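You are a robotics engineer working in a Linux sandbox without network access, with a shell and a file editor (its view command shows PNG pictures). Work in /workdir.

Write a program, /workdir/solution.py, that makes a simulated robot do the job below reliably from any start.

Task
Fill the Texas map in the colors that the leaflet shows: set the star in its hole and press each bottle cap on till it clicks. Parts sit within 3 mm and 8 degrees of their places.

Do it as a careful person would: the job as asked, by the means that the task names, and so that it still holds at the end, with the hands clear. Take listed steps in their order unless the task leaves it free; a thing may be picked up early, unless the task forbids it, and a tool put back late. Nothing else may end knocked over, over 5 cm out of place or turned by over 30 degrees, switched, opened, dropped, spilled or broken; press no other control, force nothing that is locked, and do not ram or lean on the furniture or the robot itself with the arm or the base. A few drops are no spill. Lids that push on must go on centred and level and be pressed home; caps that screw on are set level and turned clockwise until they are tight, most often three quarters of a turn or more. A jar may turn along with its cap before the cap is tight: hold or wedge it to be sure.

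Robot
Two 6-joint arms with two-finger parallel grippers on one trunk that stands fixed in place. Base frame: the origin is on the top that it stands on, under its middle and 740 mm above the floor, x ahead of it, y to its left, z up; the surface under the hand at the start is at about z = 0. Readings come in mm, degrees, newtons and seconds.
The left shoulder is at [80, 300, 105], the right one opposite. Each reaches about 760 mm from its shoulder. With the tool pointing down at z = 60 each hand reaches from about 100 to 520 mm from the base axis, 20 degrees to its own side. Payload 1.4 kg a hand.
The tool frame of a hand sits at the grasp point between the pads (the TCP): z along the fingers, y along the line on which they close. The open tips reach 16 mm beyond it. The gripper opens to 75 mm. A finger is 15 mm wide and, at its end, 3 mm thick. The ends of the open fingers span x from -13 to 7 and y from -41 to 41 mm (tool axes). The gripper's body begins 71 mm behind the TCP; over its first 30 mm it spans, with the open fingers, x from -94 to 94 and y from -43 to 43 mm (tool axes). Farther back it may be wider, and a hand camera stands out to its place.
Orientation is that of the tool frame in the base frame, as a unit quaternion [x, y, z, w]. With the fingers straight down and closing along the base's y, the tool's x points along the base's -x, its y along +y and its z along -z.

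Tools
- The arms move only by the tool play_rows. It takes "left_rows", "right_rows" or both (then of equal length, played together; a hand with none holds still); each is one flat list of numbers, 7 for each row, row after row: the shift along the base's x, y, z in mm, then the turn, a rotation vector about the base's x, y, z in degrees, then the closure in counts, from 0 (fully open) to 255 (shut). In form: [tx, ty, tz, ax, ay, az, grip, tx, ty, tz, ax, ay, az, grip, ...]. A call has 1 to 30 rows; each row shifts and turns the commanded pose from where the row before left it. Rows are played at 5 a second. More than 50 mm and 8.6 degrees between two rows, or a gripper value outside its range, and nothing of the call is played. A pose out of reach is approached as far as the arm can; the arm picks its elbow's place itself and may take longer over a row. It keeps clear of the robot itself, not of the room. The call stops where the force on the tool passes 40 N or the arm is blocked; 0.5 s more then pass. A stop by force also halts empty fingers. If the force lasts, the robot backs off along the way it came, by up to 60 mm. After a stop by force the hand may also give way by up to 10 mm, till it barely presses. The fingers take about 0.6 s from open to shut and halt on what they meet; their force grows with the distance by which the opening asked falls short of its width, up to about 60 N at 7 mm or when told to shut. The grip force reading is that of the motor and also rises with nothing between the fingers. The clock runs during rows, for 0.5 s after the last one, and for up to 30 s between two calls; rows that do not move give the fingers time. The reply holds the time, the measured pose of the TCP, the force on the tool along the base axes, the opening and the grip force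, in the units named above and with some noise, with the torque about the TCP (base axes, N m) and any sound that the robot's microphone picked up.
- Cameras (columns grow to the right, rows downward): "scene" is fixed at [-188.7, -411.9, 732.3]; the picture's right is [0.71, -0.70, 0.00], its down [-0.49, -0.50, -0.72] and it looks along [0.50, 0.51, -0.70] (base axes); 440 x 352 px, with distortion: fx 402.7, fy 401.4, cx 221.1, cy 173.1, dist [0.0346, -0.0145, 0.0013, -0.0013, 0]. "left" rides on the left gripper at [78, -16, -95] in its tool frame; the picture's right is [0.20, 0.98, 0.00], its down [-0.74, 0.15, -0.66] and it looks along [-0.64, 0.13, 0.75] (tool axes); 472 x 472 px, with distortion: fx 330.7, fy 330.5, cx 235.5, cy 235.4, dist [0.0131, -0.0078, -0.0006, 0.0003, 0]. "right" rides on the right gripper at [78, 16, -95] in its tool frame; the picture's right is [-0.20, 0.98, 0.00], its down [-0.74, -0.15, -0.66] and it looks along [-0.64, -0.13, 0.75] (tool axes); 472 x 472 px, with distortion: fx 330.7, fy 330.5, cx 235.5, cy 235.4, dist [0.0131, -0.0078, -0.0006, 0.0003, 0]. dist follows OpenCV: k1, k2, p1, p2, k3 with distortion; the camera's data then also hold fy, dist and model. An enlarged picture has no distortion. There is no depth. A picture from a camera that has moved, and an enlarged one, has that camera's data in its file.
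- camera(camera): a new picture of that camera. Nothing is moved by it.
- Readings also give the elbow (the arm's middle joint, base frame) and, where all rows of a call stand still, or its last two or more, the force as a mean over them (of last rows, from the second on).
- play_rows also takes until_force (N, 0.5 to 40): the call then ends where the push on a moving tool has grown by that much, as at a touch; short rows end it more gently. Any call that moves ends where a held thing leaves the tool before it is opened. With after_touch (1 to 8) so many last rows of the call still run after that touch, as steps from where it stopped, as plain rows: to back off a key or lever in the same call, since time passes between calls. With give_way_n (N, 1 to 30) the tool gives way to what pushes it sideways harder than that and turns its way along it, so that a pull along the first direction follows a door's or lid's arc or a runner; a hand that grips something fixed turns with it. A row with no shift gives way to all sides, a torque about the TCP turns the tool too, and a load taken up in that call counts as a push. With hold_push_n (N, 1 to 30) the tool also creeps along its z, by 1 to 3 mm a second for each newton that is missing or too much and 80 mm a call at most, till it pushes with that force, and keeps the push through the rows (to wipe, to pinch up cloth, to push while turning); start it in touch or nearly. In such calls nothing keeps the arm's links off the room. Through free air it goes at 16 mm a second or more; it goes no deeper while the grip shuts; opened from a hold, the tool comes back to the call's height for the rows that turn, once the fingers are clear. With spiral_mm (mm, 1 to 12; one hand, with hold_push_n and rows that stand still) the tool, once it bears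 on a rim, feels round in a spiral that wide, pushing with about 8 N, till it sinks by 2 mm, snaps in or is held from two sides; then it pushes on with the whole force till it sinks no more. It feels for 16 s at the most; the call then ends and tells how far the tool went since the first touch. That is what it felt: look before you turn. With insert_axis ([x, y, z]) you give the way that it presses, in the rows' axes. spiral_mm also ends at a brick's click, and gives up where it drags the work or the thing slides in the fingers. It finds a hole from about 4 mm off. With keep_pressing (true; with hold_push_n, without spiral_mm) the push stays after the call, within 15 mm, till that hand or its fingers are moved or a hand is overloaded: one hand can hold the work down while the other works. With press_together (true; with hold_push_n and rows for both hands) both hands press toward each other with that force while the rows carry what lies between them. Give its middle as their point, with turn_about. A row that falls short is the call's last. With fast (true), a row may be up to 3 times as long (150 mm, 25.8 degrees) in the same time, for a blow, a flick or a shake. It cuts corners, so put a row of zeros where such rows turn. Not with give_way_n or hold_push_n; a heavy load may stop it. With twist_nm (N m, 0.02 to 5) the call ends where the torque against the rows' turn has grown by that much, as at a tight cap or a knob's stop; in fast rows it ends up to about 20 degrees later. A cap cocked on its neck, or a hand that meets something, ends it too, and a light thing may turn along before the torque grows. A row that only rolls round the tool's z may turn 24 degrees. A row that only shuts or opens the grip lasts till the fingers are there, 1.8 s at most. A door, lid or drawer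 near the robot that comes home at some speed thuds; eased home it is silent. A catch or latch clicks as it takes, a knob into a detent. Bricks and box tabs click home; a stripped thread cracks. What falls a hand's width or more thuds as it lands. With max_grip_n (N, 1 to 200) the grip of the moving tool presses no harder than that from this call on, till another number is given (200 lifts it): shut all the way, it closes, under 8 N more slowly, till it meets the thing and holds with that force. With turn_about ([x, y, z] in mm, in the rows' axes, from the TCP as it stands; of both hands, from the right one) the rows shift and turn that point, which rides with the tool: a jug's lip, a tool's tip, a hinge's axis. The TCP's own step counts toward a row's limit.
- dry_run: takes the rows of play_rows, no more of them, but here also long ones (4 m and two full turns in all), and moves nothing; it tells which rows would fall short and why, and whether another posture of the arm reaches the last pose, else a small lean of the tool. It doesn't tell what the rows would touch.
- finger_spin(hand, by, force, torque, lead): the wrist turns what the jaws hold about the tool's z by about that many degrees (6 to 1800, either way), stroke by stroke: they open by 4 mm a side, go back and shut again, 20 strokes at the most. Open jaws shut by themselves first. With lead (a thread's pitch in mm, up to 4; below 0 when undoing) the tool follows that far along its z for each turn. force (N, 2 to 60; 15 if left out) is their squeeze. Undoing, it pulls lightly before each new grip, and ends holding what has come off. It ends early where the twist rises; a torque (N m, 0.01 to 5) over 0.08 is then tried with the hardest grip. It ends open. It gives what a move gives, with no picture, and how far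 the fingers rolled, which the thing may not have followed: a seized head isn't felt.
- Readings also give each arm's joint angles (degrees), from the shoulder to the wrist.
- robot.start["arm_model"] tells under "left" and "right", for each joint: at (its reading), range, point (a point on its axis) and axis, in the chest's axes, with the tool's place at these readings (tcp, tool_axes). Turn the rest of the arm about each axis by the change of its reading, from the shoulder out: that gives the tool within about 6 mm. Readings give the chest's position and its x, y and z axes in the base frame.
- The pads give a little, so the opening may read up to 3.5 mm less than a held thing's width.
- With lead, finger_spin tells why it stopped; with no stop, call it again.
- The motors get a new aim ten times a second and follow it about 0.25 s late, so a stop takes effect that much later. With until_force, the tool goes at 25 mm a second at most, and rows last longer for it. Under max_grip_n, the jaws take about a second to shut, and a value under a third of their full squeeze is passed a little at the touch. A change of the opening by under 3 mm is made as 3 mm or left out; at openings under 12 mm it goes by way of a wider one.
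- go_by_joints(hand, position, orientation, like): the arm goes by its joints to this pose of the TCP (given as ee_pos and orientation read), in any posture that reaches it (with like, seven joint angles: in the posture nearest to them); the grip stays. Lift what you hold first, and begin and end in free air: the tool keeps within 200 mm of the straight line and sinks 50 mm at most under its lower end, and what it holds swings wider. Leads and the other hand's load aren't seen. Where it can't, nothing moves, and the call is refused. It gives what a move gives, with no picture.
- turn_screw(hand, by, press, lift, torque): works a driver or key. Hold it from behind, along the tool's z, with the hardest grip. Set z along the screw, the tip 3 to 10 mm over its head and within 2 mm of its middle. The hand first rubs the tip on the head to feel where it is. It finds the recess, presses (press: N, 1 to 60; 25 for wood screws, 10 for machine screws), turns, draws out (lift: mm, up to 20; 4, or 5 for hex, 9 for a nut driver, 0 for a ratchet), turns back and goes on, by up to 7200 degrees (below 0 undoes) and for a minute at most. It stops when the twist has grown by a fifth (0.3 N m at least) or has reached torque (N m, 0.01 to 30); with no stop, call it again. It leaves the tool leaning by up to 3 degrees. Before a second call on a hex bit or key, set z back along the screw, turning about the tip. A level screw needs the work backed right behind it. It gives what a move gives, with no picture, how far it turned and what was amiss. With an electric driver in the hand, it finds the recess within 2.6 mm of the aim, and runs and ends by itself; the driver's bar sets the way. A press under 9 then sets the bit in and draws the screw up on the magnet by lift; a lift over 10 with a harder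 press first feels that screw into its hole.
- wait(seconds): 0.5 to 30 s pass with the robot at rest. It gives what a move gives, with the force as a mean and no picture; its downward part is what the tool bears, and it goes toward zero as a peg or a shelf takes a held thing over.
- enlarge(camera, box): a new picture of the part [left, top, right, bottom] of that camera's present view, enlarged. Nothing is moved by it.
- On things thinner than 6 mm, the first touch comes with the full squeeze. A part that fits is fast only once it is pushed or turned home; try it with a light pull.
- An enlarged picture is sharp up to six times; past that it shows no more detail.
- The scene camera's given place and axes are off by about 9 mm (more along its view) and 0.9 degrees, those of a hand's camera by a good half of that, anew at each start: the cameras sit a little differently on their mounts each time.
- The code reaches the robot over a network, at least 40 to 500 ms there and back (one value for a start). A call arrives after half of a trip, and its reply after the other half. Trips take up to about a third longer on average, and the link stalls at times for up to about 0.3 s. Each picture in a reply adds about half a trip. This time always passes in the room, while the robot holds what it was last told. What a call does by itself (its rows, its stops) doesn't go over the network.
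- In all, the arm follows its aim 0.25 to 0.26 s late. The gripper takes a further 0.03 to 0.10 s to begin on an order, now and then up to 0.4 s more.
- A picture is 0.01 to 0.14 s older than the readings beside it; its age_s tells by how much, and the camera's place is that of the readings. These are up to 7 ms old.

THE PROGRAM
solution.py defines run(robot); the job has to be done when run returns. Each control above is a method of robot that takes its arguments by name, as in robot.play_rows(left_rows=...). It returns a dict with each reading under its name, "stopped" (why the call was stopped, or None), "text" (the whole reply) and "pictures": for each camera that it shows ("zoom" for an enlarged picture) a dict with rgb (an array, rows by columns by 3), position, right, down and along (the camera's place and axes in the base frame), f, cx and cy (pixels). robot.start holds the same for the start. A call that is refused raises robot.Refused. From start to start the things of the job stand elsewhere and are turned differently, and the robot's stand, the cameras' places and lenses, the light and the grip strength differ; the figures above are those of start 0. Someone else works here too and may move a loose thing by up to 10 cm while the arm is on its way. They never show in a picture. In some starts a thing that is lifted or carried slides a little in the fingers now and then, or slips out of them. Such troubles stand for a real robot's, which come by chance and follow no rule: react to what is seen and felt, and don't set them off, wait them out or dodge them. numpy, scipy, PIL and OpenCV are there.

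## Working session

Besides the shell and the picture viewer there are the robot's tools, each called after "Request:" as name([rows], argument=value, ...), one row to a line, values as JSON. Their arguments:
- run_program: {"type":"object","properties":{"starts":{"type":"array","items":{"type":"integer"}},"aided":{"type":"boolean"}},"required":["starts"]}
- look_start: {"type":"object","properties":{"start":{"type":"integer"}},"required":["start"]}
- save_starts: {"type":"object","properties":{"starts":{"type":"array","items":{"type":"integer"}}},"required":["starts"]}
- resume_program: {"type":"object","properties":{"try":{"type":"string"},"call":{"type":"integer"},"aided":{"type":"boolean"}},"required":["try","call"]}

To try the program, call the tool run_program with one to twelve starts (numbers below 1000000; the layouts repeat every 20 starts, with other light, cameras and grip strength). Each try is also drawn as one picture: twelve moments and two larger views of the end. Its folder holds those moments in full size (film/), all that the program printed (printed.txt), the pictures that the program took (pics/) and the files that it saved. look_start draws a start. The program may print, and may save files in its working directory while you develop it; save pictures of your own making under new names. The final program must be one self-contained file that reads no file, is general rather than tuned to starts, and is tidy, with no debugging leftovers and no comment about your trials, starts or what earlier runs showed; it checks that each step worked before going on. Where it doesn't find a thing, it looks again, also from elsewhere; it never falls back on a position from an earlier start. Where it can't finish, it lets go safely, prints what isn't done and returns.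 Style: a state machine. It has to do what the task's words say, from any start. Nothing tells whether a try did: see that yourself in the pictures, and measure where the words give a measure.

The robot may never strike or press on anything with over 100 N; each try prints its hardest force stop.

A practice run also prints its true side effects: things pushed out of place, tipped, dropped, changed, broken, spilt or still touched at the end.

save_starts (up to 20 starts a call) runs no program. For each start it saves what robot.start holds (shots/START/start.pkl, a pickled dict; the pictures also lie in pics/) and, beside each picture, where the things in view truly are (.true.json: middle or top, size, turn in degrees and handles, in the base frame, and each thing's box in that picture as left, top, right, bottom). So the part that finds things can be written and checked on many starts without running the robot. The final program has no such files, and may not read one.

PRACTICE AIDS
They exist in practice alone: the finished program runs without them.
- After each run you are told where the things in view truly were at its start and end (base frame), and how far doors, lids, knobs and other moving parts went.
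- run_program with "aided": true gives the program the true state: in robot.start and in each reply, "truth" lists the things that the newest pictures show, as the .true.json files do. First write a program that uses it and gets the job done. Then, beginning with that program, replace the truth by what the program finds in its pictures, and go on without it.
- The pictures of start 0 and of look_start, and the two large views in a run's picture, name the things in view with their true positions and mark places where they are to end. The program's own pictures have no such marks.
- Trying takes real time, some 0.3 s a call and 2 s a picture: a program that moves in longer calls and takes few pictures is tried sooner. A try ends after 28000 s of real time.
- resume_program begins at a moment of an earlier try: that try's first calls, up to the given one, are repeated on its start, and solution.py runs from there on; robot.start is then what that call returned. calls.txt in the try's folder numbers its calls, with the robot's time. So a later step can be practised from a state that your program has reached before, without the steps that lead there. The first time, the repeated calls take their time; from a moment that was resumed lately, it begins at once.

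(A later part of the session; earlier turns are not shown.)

```bash
cd /workdir; ls; cat build.sh; wc -l src/*.py dev2.py solution.py; cat src/a_base.py
```

```text
__pycache__
build.sh
dev.py
dev2.py
dry.pkl
exp1.py
exp2.py
exp3.py
exp4.py
exp5.py
exp6.py
exp7.py
expc.py
explib.py
expp.py
kin.py
lib.py
mont.py
pics
pl.py
runs
shots
showlog.py
solution.py
src
src_v0
start0
t1.py
t10.py
t11.py
t12.py
t13.py
t14.py
t15.py
t2.pkl
t2.py
t3.py
t4.py
t5.pkl
t5.py
t6.py
t7.py
t8.py
t9.py
t9b.py
v
vis0.py
#!/bin/sh
cd /workdir; cat src/[a-y]_*.py "$@" > solution.py; python3 -m py_compile solution.py
   129 src/a_base.py
   362 src/b_vision.py
   314 src/c_arm.py
   495 src/d_job.py
    73 dev2.py
  1373 solution.py
  2746 total
"""Fills the Texas bottle cap map: the star first, then the blue, white and red caps.

Lengths are in mm and angles in degrees. A pose is a 4 x 4 matrix. The pose of a
hand is that of its pinch: the point midway between the very ends of the fingers.
"""
import itertools
from collections import Counter, namedtuple

import cv2
import numpy as np
from scipy.spatial.transform import Rotation

# ---------------------------------------------------------------- the parts

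# The map's own frame: x east, y north, z up from the table.
PEGS = np.array([
    [-35.7, 115.9], [-35.7, 68.0], [-39.4, 22.0], [-50.4, -22.2], [-98.3, -6.5],
    [14.0, 53.2], [61.8, 48.6], [109.6, 48.6], [120.6, -0.2],
    [78.3, -36.0], [34.2, -70.0], [47.0, -116.0]])
LEAFLET = ["blue"] * 5 + ["white"] * 4 + ["red"] * 3
OUTLINE = np.array([
    [-110.2, -23.5], [-103.7, -45.9], [-67.0, -64.2], [-56.9, -42.3], [-30.2, -40.3],
    [-8.9, -60.7], [15.7, -95.4], [26.9, -126.0], [51.3, -138.2], [74.3, -141.6],
    [66.2, -123.2], [68.1, -100.1], [83.1, -75.3], [115.0, -58.8], [119.5, -45.1],
    [145.3, -34.0], [149.2, 5.2], [134.4, 31.4], [131.7, 69.5], [101.2, 76.1],
    [69.6, 72.3], [38.1, 77.8], [-1.9, 85.6], [-4.4, 141.4], [-68.5, 141.6],
    [-66.9, 18.1], [-149.8, 17.5]])
MAP_TOP = 26.0
PEG_RADIUS, PEG_RIM, PEG_TOP = 12.7, 33.85, 35.0
HOLE = np.array([23.0, -8.3])
HOLE_RADII, HOLE_FLOOR = (23.85, 11.95), 19.2
STAR_RADII, STAR_HEIGHT = (21.45, 10.55), 19.9
CAP_HEIGHT = 6.0
CAP_SKIRT, CAP_CROWN = (15.53, 0.0), (13.66, 5.72)  # radius and height of the two rims
CAP_HOME = 31.8                                     # foot of a cap that is pressed home
CAP_STORED = 17.0                                   # foot of a cap on a peg board
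BOARD_TOP = 12.0

# A part is a thing with the pose of its foot; a seat is a part's place on the map.
# The seats are in the leaflet's order.
Part = namedtuple("Part", "kind pose")
Seat = namedtuple("Seat", "kind place rim")
KINDS = ("star", "blue", "white", "red")
SEATS = [Seat("star", (*HOLE, HOLE_FLOOR), MAP_TOP)]
SEATS += [Seat(colour, (*peg, CAP_HOME), PEG_TOP) for colour, peg in zip(LEAFLET, PEGS)]

# Weights of red, green and blue that make a thing stand out from the wood.
TINT = {"blue": (-0.7, -0.3, 1.0), "white": (-0.6, 0.0, 1.0), "red": (0.6, -1.0, 0.0),
        "star": (0.3, 0.3, -1.4), "face": (-0.5, 1.0, 0.0), "light": (0.3, 0.6, 0.1),
        "finger": (-0.6, -0.4, 0.0)}

# One finger in the pinch's frame, y measured outward from its pad.
FINGER_EDGE = np.array([
    [5.3, 24.2, -65.5], [5.2, 7.9, -26.8], [5.5, 2.8, 0.0], [5.5, 0.0, 0.0],
    [-5.5, 0.0, 0.0], [-14.5, 0.0, -10.0], [-31.1, 0.7, -30.0]])
FINGER_ROOT = np.array([[5.3, 0, -75], [5.3, 28, -75], [-58, 0, -66], [-58, 20, -66]])
PINCH_IN_TOOL = np.array([1.5, 0.0, 16.0])


# ---------------------------------------------------------------- geometry

def rot(vector):
    return cv2.Rodrigues(np.radians(np.asarray(vector, float)))[0]


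def rotvec(matrix):
    return Rotation.from_matrix(matrix[:3, :3]).as_rotvec(degrees=True)


def pose(place=(0, 0, 0), turn=(0, 0, 0)):
    """A pose from a place and a rotation vector or matrix."""
    result = np.eye(4)
    result[:3, :3] = turn if np.ndim(turn) == 2 else rot(turn)
    result[:3, 3] = place
    return result


def inv(frame):
    return pose(-frame[:3, :3].T @ frame[:3, 3], frame[:3, :3].T)


def apply(frame, points):
    return np.asarray(points, float) @ frame[:3, :3].T + frame[:3, 3]


def nudged(frame, step):
    """The pose shifted along, and turned about, the base's axes."""
    turn = rot(step[3:]) if len(step) > 3 else np.eye(3)
    return pose(frame[:3, 3] + step[:3], turn @ frame[:3, :3])


def gap(target, frame):
    """The step that nudges a frame onto the target."""
    return np.r_[target[:3, 3] - frame[:3, 3], rotvec(target[:3, :3] @ frame[:3, :3].T)]


def norm(vector):
    return np.linalg.norm(vector, axis=-1)


def unit(vector):
    return vector / (norm(vector)[..., None] + 1e-9)


def yaw_of(frame):
    return np.degrees(np.arctan2(frame[1, 0] - frame[0, 1], frame[0, 0] + frame[1, 1]))


def tilt_of(frame):
    return np.degrees(np.arccos(np.clip(frame[2, 2], -1, 1)))


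def wrap(angle, period=360.0):
    return (angle + period / 2) % period - period / 2


def at_height(points, z):
    return np.c_[points, np.full(len(points), z)]


def ring(count):
    angles = np.linspace(0, 2 * np.pi, count, endpoint=False)
    return np.c_[np.cos(angles), np.sin(angles), np.zeros(count)]


def star_corners(radii):
    return np.roll(ring(20), -5, axis=0)[::2, :2] * np.tile(radii, 5)[:, None]
```

```bash
cd /workdir; cat src/b_vision.py
```

```text
# ---------------------------------------------------------------- pictures

class View:
    """A picture, its camera's pose, and the part of it that the own hand hides."""

    def __init__(self, picture, camera=None):
        self.image = cv2.GaussianBlur(np.asarray(picture["rgb"], np.float32), (0, 0), 0.7)
        self.size = np.array(self.image.shape[1::-1])
        self.focal = np.array([picture["f"], picture.get("fy", picture["f"])])
        self.centre = np.array([picture["cx"], picture["cy"]])
        self.dist = picture.get("dist", np.zeros(5))
        self.camera = stated_camera(picture) if camera is None else camera
        self.hidden = np.zeros(self.image.shape[:2], np.uint8)

    def project(self, points, frame=np.eye(4)):
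        seen = apply(inv(self.camera) @ frame, points)
        flat = np.clip(seen[..., :2] / np.maximum(seen[..., 2:], 1.0), -1.5, 1.5)
        x, y = flat[..., 0], flat[..., 1]
        r = x * x + y * y
        k1, k2, p1, p2, k3 = self.dist
        bent = np.stack([x * k + 2 * p1 * x * y + p2 * (r + 2 * x * x),
                         y * k + p1 * (r + 2 * y * y) + 2 * p2 * x * y], -1)
        return bent * self.focal + self.centre

    def scale(self, point):
        """Pixels to the millimetre at a point."""
        return self.focal[0] / max(apply(inv(self.camera), point)[2], 30.0)

    def sample(self, pixels, image=None, order=cv2.INTER_CUBIC):
        return cv2.remap(self.image if image is None else image,
                         pixels.astype(np.float32), None, order,
                         borderMode=cv2.BORDER_REPLICATE)

    def shows(self, pixels):
        inside = ((pixels > 2) & (pixels < self.size - 3)).all(-1)
        cells = np.clip(np.rint(pixels), 0, self.size - 1).astype(int)
        return inside & (self.hidden[cells[..., 1], cells[..., 0]] == 0)

    def hide(self, points, frame, margin=1.0):
        """Marks the convex hull of the points as hidden."""
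        hull = cv2.convexHull(np.rint(self.project(points, frame)).astype(np.int32))
        cv2.fillConvexPoly(self.hidden, hull, 1)
        width = 2 * int(1.5 + margin * self.scale(apply(frame, points[0]))) + 1
        cv2.polylines(self.hidden, [hull], True, 1, width)

    def edges(self, pixels, normals, tints, reach):
        """How far along each normal its tint falls off, and whether it does so clearly."""
        steps = np.arange(-np.ceil(reach) - 1, np.ceil(reach) + 1.1, 0.5)
        colours = self.sample(pixels[:, None] + steps[:, None] * normals[:, None])
        value = (colours * tints[:, None]).sum(-1)
        fall = value[:, :-2] - value[:, 2:]
        before, middle, after = fall[:, :-2], fall[:, 1:-1], fall[:, 2:]
        steps = steps[2:-2]
        strength = middle / (np.abs(colours[:, 2:-2]).mean(-1) + 15)
        strength *= (middle >= before) & (middle > after)
        best = (strength * np.exp(-0.5 * (steps / reach) ** 2)).argmax(1)
        pick = np.arange(len(best)), best
        bend = np.minimum(before[pick] - 2 * middle[pick] + after[pick], -1e-6)
        offset = steps[best] + 0.25 * (before[pick] - after[pick]) / bend
        return offset, strength[pick] > 0.03


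def stated_camera(picture):
    axes = np.column_stack([picture["right"], picture["down"], picture["along"]])
    return pose(picture["position"], Rotation.from_matrix(axes).as_matrix())


# ---------------------------------------------------------------- outlines
# An outline is a table with a row for each sample of an edge that an eye sees:
# its point, its tangent (the thing lies to its left), its tint and its roughness in mm.

def edge_rows(points, tangents, tint, rough=0.0, sign=1):
    extra = np.r_[sign * np.array(TINT[tint]), rough]
    return np.c_[points, tangents, np.tile(extra, (len(points), 1))]


def along(starts, ends, spacing):
    """Points and tangents spread along straight edges, clear of their corners."""
    counts = np.ceil(norm(ends - starts) / spacing).astype(int)
    edge = np.repeat(np.arange(len(starts)), counts)
    share = (np.arange(len(edge)) - (counts.cumsum() - counts)[edge] + 0.5) / counts[edge]
    runs = (ends - starts)[edge]
    return starts[edge] + (0.08 + 0.84 * share[:, None]) * runs, unit(runs)


def polygon(corners, z, spacing, eye):
    """Samples of a level polygon, and how squarely the wall under each faces the eye."""
    corners = at_height(corners, z)
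    points, tangents = along(corners, np.roll(corners, -1, axis=0), spacing)
    facing = (unit(eye - points) * np.cross(tangents, [0, 0, 1])).sum(1)
    return points, tangents, facing


def peg_outline(eye, centre):
    out = ring(28)
    middle = np.r_[centre, PEG_RIM]
    slope = out @ (eye - middle) / max(eye[2] - PEG_RIM, 1.0)
    chamfer = (slope < -1)[:, None] * (PEG_TOP - PEG_RIM) * ([0, 0, 1] - out)
    return edge_rows(middle + PEG_RADIUS * out + chamfer, np.cross([0, 0, 1], out), "light")


def cap_outline(eye, colour, foot=np.zeros(3), count=105):
    out = ring(count)
    side = 1 if eye[2] > foot[2] else -1
    slope = side * out @ (eye - foot) / max(abs(eye[2] - foot[2]), 1.0)
    beyond = CAP_SKIRT[0] - CAP_CROWN[0] + slope * (CAP_CROWN[1] - CAP_SKIRT[1])
    parts = []
    for (radius, z), seen, rough in ((CAP_SKIRT, beyond > 0.4, 0.35),
                                     (CAP_CROWN, beyond < -0.4, 0.05)):
        parts.append(edge_rows(foot + radius * out[seen] + [0, 0, z],
                               np.cross([0, 0, side], out[seen]), colour, rough))
    return np.vstack(parts)


def map_outline(eye, filled):
    parts = []
    for seat in SEATS[1:]:
        if seat in filled:
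            rows = cap_outline(eye, seat.kind, np.array(seat.place), 32)
            rows[:, 9] += 0.15
            parts.append(rows)
        else:
            parts.append(peg_outline(eye, seat.place[:2]))
    points, tangents, facing = polygon(OUTLINE, MAP_TOP, 5.5, eye)
    for seen, sign in ((facing < 0, -1), (facing > 0.15, 1)):
        parts.append(edge_rows(points[seen], tangents[seen], "light", 0.1, sign))
    if SEATS[0] not in filled:
        points, tangents, facing = polygon(star_corners(HOLE_RADII) + HOLE, MAP_TOP, 4.0, eye)
        for seen, sign in ((facing > 0.05, 1), (facing < -0.2, -1)):
            parts.append(edge_rows(points[seen], tangents[seen], "light", 0.1, sign))
    return np.vstack(parts)


def star_blocks(points, eye):
    """Whether the star lies between the eye and each point, or behind the point."""
    corners = star_corners(STAR_RADII).astype(np.float32)
    blocked = np.zeros(len(points), bool)
    for z in np.linspace(0, STAR_HEIGHT, 15):
        share = (z - eye[2]) / np.minimum(points[:, 2] - eye[2], -1e-3)
        cut = eye[:2] + share[:, None] * (points - eye)[:, :2]
        angle = np.radians(np.abs(wrap(np.degrees(np.arctan2(cut[:, 0], cut[:, 1])), 72)))
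        folded = norm(cut)[:, None] * np.c_[-np.sin(angle), np.cos(angle)] - corners[0]
        side = corners[1] - corners[0]
        blocked |= side[0] * folded[:, 1] - side[1] * folded[:, 0] > 0
    return blocked


def star_outline(eye, sunk=0.0):
    corners = star_corners(STAR_RADII)
    top, top_tangents, _ = polygon(corners, STAR_HEIGHT, 2.1, eye)
    foot, foot_tangents, _ = polygon(corners, 0.0, 3.0, eye)
    tips = corners[::2]
    posts, post_tangents = along(at_height(tips, 0.0), at_height(tips, STAR_HEIGHT), 4.0)
    post_tangents *= np.sign((np.cross(post_tangents, eye - posts)[:, :2] * posts[:, :2])
                             .sum(1))[:, None]
    points = np.vstack([top, foot, posts])
    tangents = np.vstack([top_tangents, foot_tangents, post_tangents])
    free = ~star_blocks(points + 0.7 * unit(np.cross(tangents, eye - points)), eye)
    free &= points[:, 2] >= sunk
    inner = ~free & (points[:, 2] > STAR_HEIGHT - 0.01)
    return np.vstack([edge_rows(points[free], tangents[free], "star", 0.05),
                      edge_rows(points[inner], tangents[inner], "face", 0.2)])


def finger_outline(width):
    parts = []
    for side in (-1, 1):
        corners = (FINGER_EDGE + [0, width / 2, 0]) * [1, side, 1]
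        for start, end, spacing in zip(corners, corners[1:], (4.3, 2.3, 1.5, 1.4, 1.7, 3.3)):
            points, tangents = along(start[None], end[None], spacing)
            parts.append(edge_rows(points, side * tangents, "finger", 0.1))
    return np.vstack(parts)


# ---------------------------------------------------------------- fitting

class Fit:
    """Moves a thing's pose till its outline lies on the edges in the pictures.

    leeway is how far the guess may be off, along and about the base's axes;
    reaches are the widths, in mm, of the successive searches for the edges.
    """

    def __init__(self, views, outline, guess, leeway, reaches):
        self.pose = guess
        prior = np.diag(1 / np.square(np.asarray(leeway, float)))
        self.spread = np.linalg.inv(prior)
        self.share, self.count = 0.0, 0
        for reach in reaches:
            table = outline(apply(inv(self.pose), views[0].camera[:3, 3]))
            found = [self._match(view, table, reach) for view in views]
            slopes, misses, noise, clear, span = (np.concatenate(part) for part in zip(*found))
            if len(misses) < 12:
                self.share, self.count = 0.0, 0
                return
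            step, drift = np.zeros(6), gap(self.pose, guess)
            for _ in range(5):
                left = misses - slopes @ step
                weight = clear / (noise ** 2 + (span / 5) ** 2 + (left / 1.5) ** 2)
                self.spread = np.linalg.inv(slopes.T * weight @ slopes + prior)
                step = self.spread @ (slopes.T * weight @ misses - prior @ drift)
            self.pose = nudged(self.pose, step)
            good = clear & (np.abs(misses - slopes @ step) < 2.2 * noise)
            self.share, self.count = good.mean(), int(good.sum())

    def _match(self, view, table, reach):
        points = apply(self.pose, table[:, :3])
        pixels = view.project(points)
        keep = view.shows(pixels)
        if not keep.any():
            return (np.zeros((0, 6)),) + (np.zeros(0),) * 2 + (np.zeros(0, bool), np.zeros(0))
        table, points, pixels = table[keep], points[keep], pixels[keep]
        moves = np.stack([view.project(points + 0.1 * axis) - pixels for axis in np.eye(3)], -1) * 10
        heading = unit(np.einsum("nij,nj->ni", moves, table[:, 3:6] @ self.pose[:3, :3].T))
        normals = np.c_[-heading[:, 1], heading[:, 0]]
        pull = np.einsum("ni,nij->nj", normals, moves)
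        slopes = np.c_[pull, np.radians(np.cross(points - self.pose[:3, 3], pull))]
        span = max(2.0, reach * np.median(norm(pull)))
        misses, clear = view.edges(pixels, normals, table[:, 6:9], span)
        clear &= view.shows(pixels + misses[:, None] * normals)
        noise = np.hypot(0.4, (table[:, 9] + 0.04) * norm(pull))
        return slopes, misses, noise, clear, np.full(len(misses), span - 2.0)


class Plan:
    """A picture laid out on a level plane, with scores for round things on it."""

    CELL = 2.0

    def __init__(self, view, z, middle, radius):
        steps = np.arange(-radius, radius + 1, self.CELL)
        self.xy = np.stack(np.meshgrid(middle[0] + steps, middle[1] + steps, indexing="ij"), -1)
        pixels = view.project(np.dstack([self.xy, np.full(self.xy.shape[:2], z)]))
        sight = view.camera[:3, 3]
        self.valid = view.shows(pixels) & (norm(self.xy - sight[:2]) < 2.6 * (sight[2] - z))
        colours = np.maximum(view.sample(pixels, order=cv2.INTER_LINEAR), 0)
        self.red, self.green, self.blue = np.moveaxis(np.log(colours + 8), -1, 0)

    @staticmethod
    def shifted(layer, offset, fill):
        """The layer as read at the given offset in mm."""
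        i, j = np.rint(np.asarray(offset) / Plan.CELL)
        return cv2.warpAffine(layer, np.float32([[1, 0, -j], [0, 1, -i]]), layer.shape[::-1],
                              flags=cv2.INTER_NEAREST, borderValue=fill)

    def _stands_out(self, layer, inner, outer):
        """By how much a disc exceeds nearly all of the ring around it."""
        layer = np.where(self.valid, cv2.blur(layer, (3, 3)), np.nan).astype(np.float32)
        within = np.sort([self.shifted(layer, inner * way[:2], np.nan) for way in ring(6)], 0)
        around = -np.sort([-self.shifted(layer, outer * way[:2], np.nan) for way in ring(10)], 0)
        enough = np.isfinite(within[4]) & np.isfinite(around[5])
        return np.where(enough, within[1] - around[1], 0.0), np.nan_to_num(within[2])

    def score(self, kind):
        """From 0 to 1 for each cell: how much it looks like the middle of that kind of thing."""
        if kind == "peg":
            contrast, full = self._stands_out(self.green, 7, 18)[0], 0.5
        elif kind == "star":
            contrast, level = self._stands_out((self.red + self.green) / 2 - self.blue, 6, 31)
            contrast, full = contrast * (level > 0.8), 0.5
        elif kind == "red":
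            contrast, level = self._stands_out(self.red - self.green, 8, 22)
            contrast, full = contrast * (level > 0.75), 0.6
        else:
            contrast, level = self._stands_out(self.blue - self.red, 8, 22)
            if kind == "blue":
                contrast, full = contrast * (level > 0.4), 0.8
            else:
                bright = self._stands_out(self.blue, 8, 22)[0] > 0.1
                plain = np.abs(self._stands_out(self.green - self.red, 8, 22)[1]) < 0.2
                contrast, full = contrast * (np.abs(level) < 0.4) * bright * plain, 0.25
        return np.clip(contrast / full, 0, 1).astype(np.float32)

    def spots(self, kind):
        """The places of the things of one kind."""
        count, _, sizes, middles = cv2.connectedComponentsWithStats(
            (self.score(kind) > 0.5).astype(np.uint8))
        return [self.xy[0, 0] + self.CELL * middles[k, ::-1]
                for k in range(1, count) if sizes[k, cv2.CC_STAT_AREA] >= 5]

    def find_map(self, filled, yaws):
        """The poses at which the pattern of pegs and caps fits best, the best first."""
        kinds = [seat.kind if seat in filled else "peg" for seat in SEATS[1:]]
        scores = {kind: cv2.GaussianBlur(self.score(kind), (0, 0), 1.5) for kind in set(kinds)}
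        found = []
        for yaw in yaws:
            offsets = PEGS @ rot([0, 0, yaw])[:2, :2].T
            votes = sum(self.shifted(scores[kind], offset, 0)
                        for kind, offset in zip(kinds, offsets))
            cell = np.unravel_index(votes.argmax(), votes.shape)
            found.append((votes[cell], yaw, self.xy[cell]))
        found.sort(key=lambda entry: -entry[0])
        poses = []
        for votes, yaw, place in found:
            if votes > 1.5 and all(abs(wrap(yaw - yaw_of(other))) > 10 for other in poses):
                poses.append(pose(np.r_[place, 0], [0, 0, yaw]))
        return poses[:3]



def hull_of(kind):
    radius, height = (STAR_RADII[0], STAR_HEIGHT) if kind == "star" else (16.0, CAP_HEIGHT)
    return np.vstack([radius * ring(16), radius * ring(16) + [0, 0, height]])


def middle_of(part):
    return apply(part.pose, hull_of(part.kind).mean(0))


def best_fit(view, kind, guesses, shift, turn, sunk=0.0):
    """The best fit of a part from guesses that are off by about that shift and turn, or None."""
    def outline(eye):
        return star_outline(eye, sunk) if kind == "star" else cap_outline(eye, kind)

    reaches = [reach for reach in (6, 4.5, 3) if reach <= shift] + [2, 1.2, 0.8]
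    best = None
    for guess in guesses:
        fit = Fit([view], outline, guess, [shift] * 3 + [turn] * 3, reaches)
        if fit.count >= 30 and (best is None or fit.share > best.share):
            best = fit
            if fit.share > 0.93:
                break
    return best if best and best.share > (0.68 if kind == "star" else 0.8) else None


def lies(kind, middle):
    """The ways in which a part may lie with its middle at a point."""
    spins = [[0, 0, yaw] for yaw in range(0, 72, 12)] if kind == "star" else [[0, 0, 0], [180, 0, 0]]
    tilts = [(0, 0, 0), *(22 * np.roll(ring(4), -1, axis=0))]
    return [pose(middle, rot(tilt) @ rot(spin)) @ pose(-hull_of(kind).mean(0))
            for tilt in tilts for spin in spins]


def find_parts(view, middle, radius):
    """The star and the caps of the leaflet's colours that a picture shows round a place."""
    plan, parts = Plan(view, 20.0, middle, radius), []
    for kind in KINDS:
        for spot in plan.spots(kind):
            fit = best_fit(view, kind, lies(kind, np.r_[spot, 20.0]), 8, 8 if kind == "star" else 3)
            if fit and -8 < fit.pose[2, 3] < PEG_TOP + 12:
                parts.append(Part(kind, fit.pose))
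    return parts


def fit_map(view, filled, guess, leeway, reaches):
    return Fit([view], lambda eye: map_outline(eye, filled), guess, leeway, reaches)


def find_map(view, filled, guess):
    """The map's fit in a hand's picture, near the guess or elsewhere; None if it isn't seen."""
    fit = fit_map(view, filled, guess, [2, 2, 2, 0.5, 0.5, 0.5], (4, 3, 2, 1, 0.7))
    if fit.share > 0.7 and fit.count > 20:
        return fit
    plan = Plan(view, PEG_RIM, guess[:2, 3], 260)
    for yaws in (yaw_of(guess) + np.arange(-9, 10, 3), range(0, 360, 3)):
        for candidate in plan.find_map(filled, yaws):
            fit = fit_map(view, filled, candidate, [15, 15, 15, 4, 4, 4], (6, 5, 4, 3, 2, 1, 0.7))
            if fit.share > 0.75 and fit.count > 130:
                return fit
    return None
```

```bash
cd /workdir; cat src/c_arm.py
```

```text
# ---------------------------------------------------------------- the arms

JOINTS = [0, 1, 3, 4, 5, 6]
DOWN = np.diag([-1.0, 1.0, -1.0])
CRUISE = 55.0       # height at which the fingers, or what they hold, clear all parts
AMPLE = 4.0         # degrees of room to a joint's limit


class Setback(Exception):
    """A step did not go as it should."""


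def raised(frame, height):
    return nudged(frame, [0, 0, max(height - frame[2, 3], 0)])


class Chain:
    """An arm's kinematics, from its joint angles to its tool."""

    def __init__(self, model, chest):
        self.rest = np.array(model["at"])[JOINTS]
        self.limits = np.array(model["range"])[JOINTS]
        self.points = np.array(model["point"])[JOINTS] + chest
        self.axes = unit(np.array(model["axis"])[JOINTS])
        axes = Rotation.from_matrix(np.array(model["tool_axes"]).T).as_matrix()
        self.home = pose(np.array(model["tcp"]) + chest, axes)

    def _walk(self, angles):
        frame, axes, points = np.eye(4), [], []
        for axis, point, turn in zip(self.axes, self.points, angles - self.rest):
            axes.append(frame[:3, :3] @ axis)
            points.append(apply(frame, point))
            turned = rot(axis * turn)
            frame = frame @ pose(point - turned @ point, turned)
        return frame @ self.home, np.array(axes), np.array(points)

    def tool(self, angles):
        return self._walk(angles)[0]

    def solve(self, target):
        """The joint angles nearest to a tool pose, and how far they fall short of it."""
        angles = self.rest.copy()
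        way = target[:2, 3] - self.points[0, :2]
        angles[0] = np.degrees(np.arctan2(way[1], way[0])) * self.axes[0, 2]
        scale = np.array([1, 1, 1, 3, 3, 3])
        for _ in range(40):
            frame, axes, points = self._walk(angles)
            miss = gap(target, frame) * scale
            if norm(miss) < 0.02:
                break
            slopes = np.c_[np.radians(np.cross(axes, frame[:3, 3] - points)), axes] * scale
            step = np.linalg.solve(slopes @ slopes.T + 0.02 * np.eye(6), slopes @ miss)
            angles = np.clip(angles + step / max(1, np.abs(step).max() / 25), *self.limits.T)
        return angles, norm(miss)


class Arm:
    """One arm, moved in terms of its pinch's true pose.

    The readings come from the motors and are off by a few degrees; errors holds the
    joints' offsets and the pinch's shift and turn, as learnt from the pictures.
    """

    def __init__(self, robot, side):
        self.robot, self.side = robot, side
        self.sign = 1 if side == "left" else -1
        start = robot.start
        self.chain = Chain(start["arm_model"][side], np.array(start["chest position"]))
        self.base = self.chain.points[0, :2]
        self.errors = np.zeros(12)
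        self.closure = 0.0
        self.parked = self.snapped = False
        self._read(start)
        self.mount = inv(self.pinch) @ stated_camera(start["pictures"][side])

    def _read(self, reply):
        turn = Rotation.from_quat(reply[self.side + "_orientation"]).as_matrix()
        self.reading = pose(reply[self.side + "_ee_pos"], turn)
        self.angles = np.array(reply[self.side + "_joint angles"])[JOINTS]
        self.width = reply[self.side + "_width"]
        self.load = reply[self.side + "_contact_force"][2]

    def pinch_with(self, errors):
        shift = self.chain.tool(self.angles + errors[:6]) @ inv(self.chain.tool(self.angles))
        return shift @ self.reading @ pose(PINCH_IN_TOOL + errors[6:9], errors[9:])

    @property
    def pinch(self):
        return self.pinch_with(self.errors)

    # ---- planning

    def _plan(self, pinch):
        """The reading at which the pinch has this pose, and the room its joints have left."""
        tool = pinch @ inv(pose(PINCH_IN_TOOL + self.errors[6:9], self.errors[9:]))
        true, miss = self.chain.solve(tool)
        angles = true - self.errors[:6]
        room = np.minimum(angles - self.chain.limits[:, 0], self.chain.limits[:, 1] - angles)
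        room[2] = (room[2] - 12) / 2
        reading = self.chain.tool(angles) @ inv(self.chain.tool(true)) @ tool
        return reading, -miss if miss > 0.5 else room.min()

    def _clearance(self, pinch):
        """How far the camera and the gripper's rail stay from the own shoulder."""
        points = apply(pinch, [[100, -22 * self.sign, -130], [-14, 31, -74], [-14, -31, -74]])
        return (norm(points[:, :2] - self.base) - [66, 105, 105]).min()

    def room(self, pinch):
        """About how many degrees the arm is from a limit at this pose; below 0 it is past one."""
        room = self._clearance(pinch) / 3
        return room if room < 0 else min(room, self._plan(pinch)[1])

    def reach(self, place):
        return norm(np.asarray(place[:2]) - self.base)

    def heading(self, place):
        way = np.asarray(place[:2]) - self.base
        return np.degrees(np.arctan2(way[1], way[0]))

    def roll(self, pinch):
        return wrap(yaw_of(pinch @ pose(turn=DOWN)) - self.heading(pinch[:3, 3]))

    def aim(self, place, lean=0.0, roll=0.0):
        """The pinch at a place, the fingers leaning away from the shoulder."""
        return pose(place, rot([0, 0, self.heading(place) + roll]) @ rot([0, -lean, 0]) @ DOWN)

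    def roomiest(self, pinches, height=CRUISE):
        """The first pose with ample room there and at a height over it, else the best one."""
        best, most = None, -np.inf
        for pinch in pinches:
            room = self.room(raised(pinch, height))
            if room > most:
                room = min(room, self.room(pinch))
            if room > most:
                best, most = pinch, room
            if most >= AMPLE:
                break
        return best, most

    # ---- moving

    def play(self, steps, **options):
        """Plays rows of steps. Tells why they were stopped, if they were."""
        rows = [float(value) for step in steps for value in (*step, self.closure)]
        reply = self.robot.play_rows(**{self.side + "_rows": rows}, **options)
        self._read(reply)
        self.parked = False
        self.snapped |= any(line.startswith("heard") and ("snap" in line or "click" in line)
                            for line in reply["text"].splitlines())
        return reply["stopped"]

    def go(self, *pinches, stride=30.0):
        """Moves the pinch through free air, along straight lines through the given poses."""
        steps, last = [], self.reading
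        for pinch in pinches:
            reading = self._plan(pinch)[0]
            step = gap(reading, last)
            count = int(np.ceil(max(norm(step[:3]) / stride, norm(step[3:]) / 8.0, 1e-3)))
            steps += [step / count] * count
            last = reading
        steps.append(np.zeros(6))
        for first in range(0, len(steps), 30):
            stopped = self.play(steps[first:first + 30])
            if stopped:
                raise Setback(stopped)

    def settle(self, pinch, within=0.5, stride=10.0):
        """Moves to a pose and makes up for what the soft joints leave undone."""
        for _ in range(2):
            step = gap(pinch, self.pinch)
            if norm(step[:3]) < within and norm(step[3:]) < 0.7:
                return
            self.go(pinch, stride=stride)

    def sink(self, depth):
        """Lowers the commanded pose, whatever the hand bears on."""
        count = int(np.ceil(abs(depth) / 2.5))
        if count:
            return self.play([[0, 0, -depth / count, 0, 0, 0]] * count + [np.zeros(6)])

    def rise(self, height=CRUISE):
        if self.pinch[2, 3] < height - 4:
            self.go(nudged(self.pinch, [0, 0, 4]), raised(self.pinch, height), stride=12.0)

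    def travel(self, pinch, height=CRUISE):
        """Swings round the shoulder to a pose, or to over it, no lower than a height."""
        self.rise(height)
        ends = self.pinch, raised(pinch, height)
        polar = np.array([[self.reach(end[:3, 3]), self.heading(end[:3, 3]), end[2, 3],
                           self.roll(end)] for end in ends])
        leans = [rotvec(rot([0, 0, -heading - roll]) @ end[:3, :3] @ DOWN)
                 for end, (_, heading, _, roll) in zip(ends, polar)]
        start, finish = np.c_[polar, leans]
        step = gap(*ends)
        count = int(np.ceil(max(norm(step[:3]) / 26, norm(step[3:]) / 7, 1e-3)))
        ways = []
        for share in np.arange(1, count) / count:
            reach, heading, z, roll, *lean = start + share * (finish - start)
            outward = rot([0, 0, heading])[:, 0]
            way = pose(np.r_[self.base, z] + reach * outward,
                       rot([0, 0, heading + roll]) @ rot(lean) @ DOWN)
            while self._clearance(way) < 8:
                way = nudged(way, 4 * outward)
            ways.append(way)
        self.go(*ways, ends[1], stride=40.0)

    def park(self):
        if not self.parked:
            outward = rot([0, 0, 35 * self.sign])[:, 0]
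            self.travel(self.aim(np.r_[self.base, 100] + 245 * outward, 5))
            self.parked = True

    def open_to(self, width):
        closure = float(np.clip((76.0 - width) / 0.3, 0, 255))
        if closure != self.closure:
            self.closure = closure
            self.play([np.zeros(6)])

    def shut(self, force):
        self.closure = 255.0
        self.play([np.zeros(6)] * 2, max_grip_n=force)

    # ---- looking

    def face(self, place, distance, rolls=(0, 35, -35, 65, -65)):
        """Brings a place into the clear part of the camera's view. Tells whether it could."""
        sight = apply(self.mount, distance * unit(np.array([0, -0.28, 1])))
        pinch, room = self.roomiest(self.aim(place, lean, roll * self.sign) @ pose(-sight)
                                    for lean in (0, 10, 20, 30) for roll in rolls)
        if room > 0:
            self.travel(pinch, min(self.pinch[2, 3], pinch[2, 3]).clip(CRUISE))
        return room > 0

    def look(self, around=None, radius=None):
        """A picture of the hand's camera: all of it, or enlarged round a point."""
        pinch = self.pinch
        if around is None:
            picture = self.robot.camera(camera=self.side)["pictures"][self.side]
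        else:
            wide = View(self.robot.start["pictures"][self.side], pinch @ self.mount)
            picture = enlarged(self.robot, self.side, wide, around, radius)
        view = View(picture, pinch @ self.mount)
        finger = np.vstack([FINGER_EDGE, FINGER_ROOT]) + [0, self.width / 2, 0]
        for side in (-1, 1):
            view.hide(finger[1:7] * [1, side, 1], pinch)
            view.hide(finger[[1, 0, 6, 7, 8, 9, 10]] * [1, side, 1], pinch)
        view.hide(np.array(list(itertools.product((-40, 8), (-90, 90), (-70, -90)))), pinch)
        return view

    def find_fingers(self, picture):
        """Places the camera relative to the open fingers. Tells whether they were seen."""
        view, table = View(picture, self.mount), finger_outline(self.width)
        across = np.cross(table[:, 3:6], self.mount[:3, 3] - table[:, :3])
        rims = np.stack([table[:, :3] + reach * unit(across) for reach in (-1.2, 1.2)])
        shifts = np.array(list(itertools.product(np.arange(-18, 18.1, 1.5), repeat=3)))
        shade = np.log(np.maximum(view.image[..., 0], 0) + 10)
        inner, outer = (view.sample(view.project(rim + shifts[:, None]), shade, cv2.INTER_LINEAR)
                        for rim in rims)
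        guess = pose(shifts[np.clip(outer - inner, -0.1, 0.4).sum(1).argmax()])
        fit = Fit([view], lambda eye: table, guess, [5, 5, 5, 0.3, 0.3, 0.3], (2, 1.5, 1, 0.7))
        if fit.share > 0.7:
            self.mount = inv(fit.pose) @ self.mount
        return fit.share > 0.7


def enlarged(robot, camera, view, point, radius):
    half = np.clip(radius * view.scale(point), view.size[0] / 12, view.size[1] / 2 - 1)
    middle = np.clip(view.project(point), half, view.size - half - 1)
    box = [int(value) for value in (*(middle - half), *(middle + half))]
    return robot.enlarge(camera=camera, box=box)["pictures"]["zoom"]


class Survey:
    """A Kalman filter over the errors of both arms and the place of the map."""

    def __init__(self, arms):
        self.arms = arms
        self.state = np.zeros(27)
        self.spread = np.diag(np.square(([2.0] * 6 + [2.0] * 3 + [0.5] * 3) * 2 + [1.0] * 3))

    @property
    def map(self):
        return pose(np.r_[self.state[24:26], 0], [0, 0, self.state[26]])

    def put_map(self, frame):
        self.state[24:] = *frame[:2, 3], yaw_of(frame)
        self.spread[24:, :] = self.spread[:, 24:] = 0
        self.spread[24:, 24:] = np.diag(np.square([15.0, 15.0, 2.0]))

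    def learn(self, arm, seen):
        """Takes in the map's pose as this arm's camera sees it now."""
        part = slice(0, 12) if arm is self.arms[0] else slice(12, 24)
        on_map = inv(seen) @ arm.pinch

        def miss(state):
            frame = pose(np.r_[state[24:26], 0], [0, 0, state[26]])
            return gap(frame @ on_map, arm.pinch_with(state[part]))

        noise = np.diag(np.square([0.9] * 3 + [0.25] * 3))
        moved = gap(seen, self.map)
        if norm(moved[:2]) > 6 or abs(moved[5]) > 2:
            self.put_map(seen)
        self.spread[24:, 24:] += np.diag(np.square([0.2, 0.2, 0.05]))
        state = self.state
        for _ in range(2):
            left = miss(state)
            slopes = np.array([(left - miss(state + 0.01 * axis)) / 0.01 for axis in np.eye(27)]).T
            gain = self.spread @ slopes.T @ np.linalg.inv(slopes @ self.spread @ slopes.T + noise)
            state = self.state + gain @ (left + slopes @ (state - self.state))
        self.state, self.spread = state, self.spread - gain @ slopes @ self.spread
        for index, each in enumerate(self.arms):
            each.errors = state[12 * index:12 * index + 12]
```

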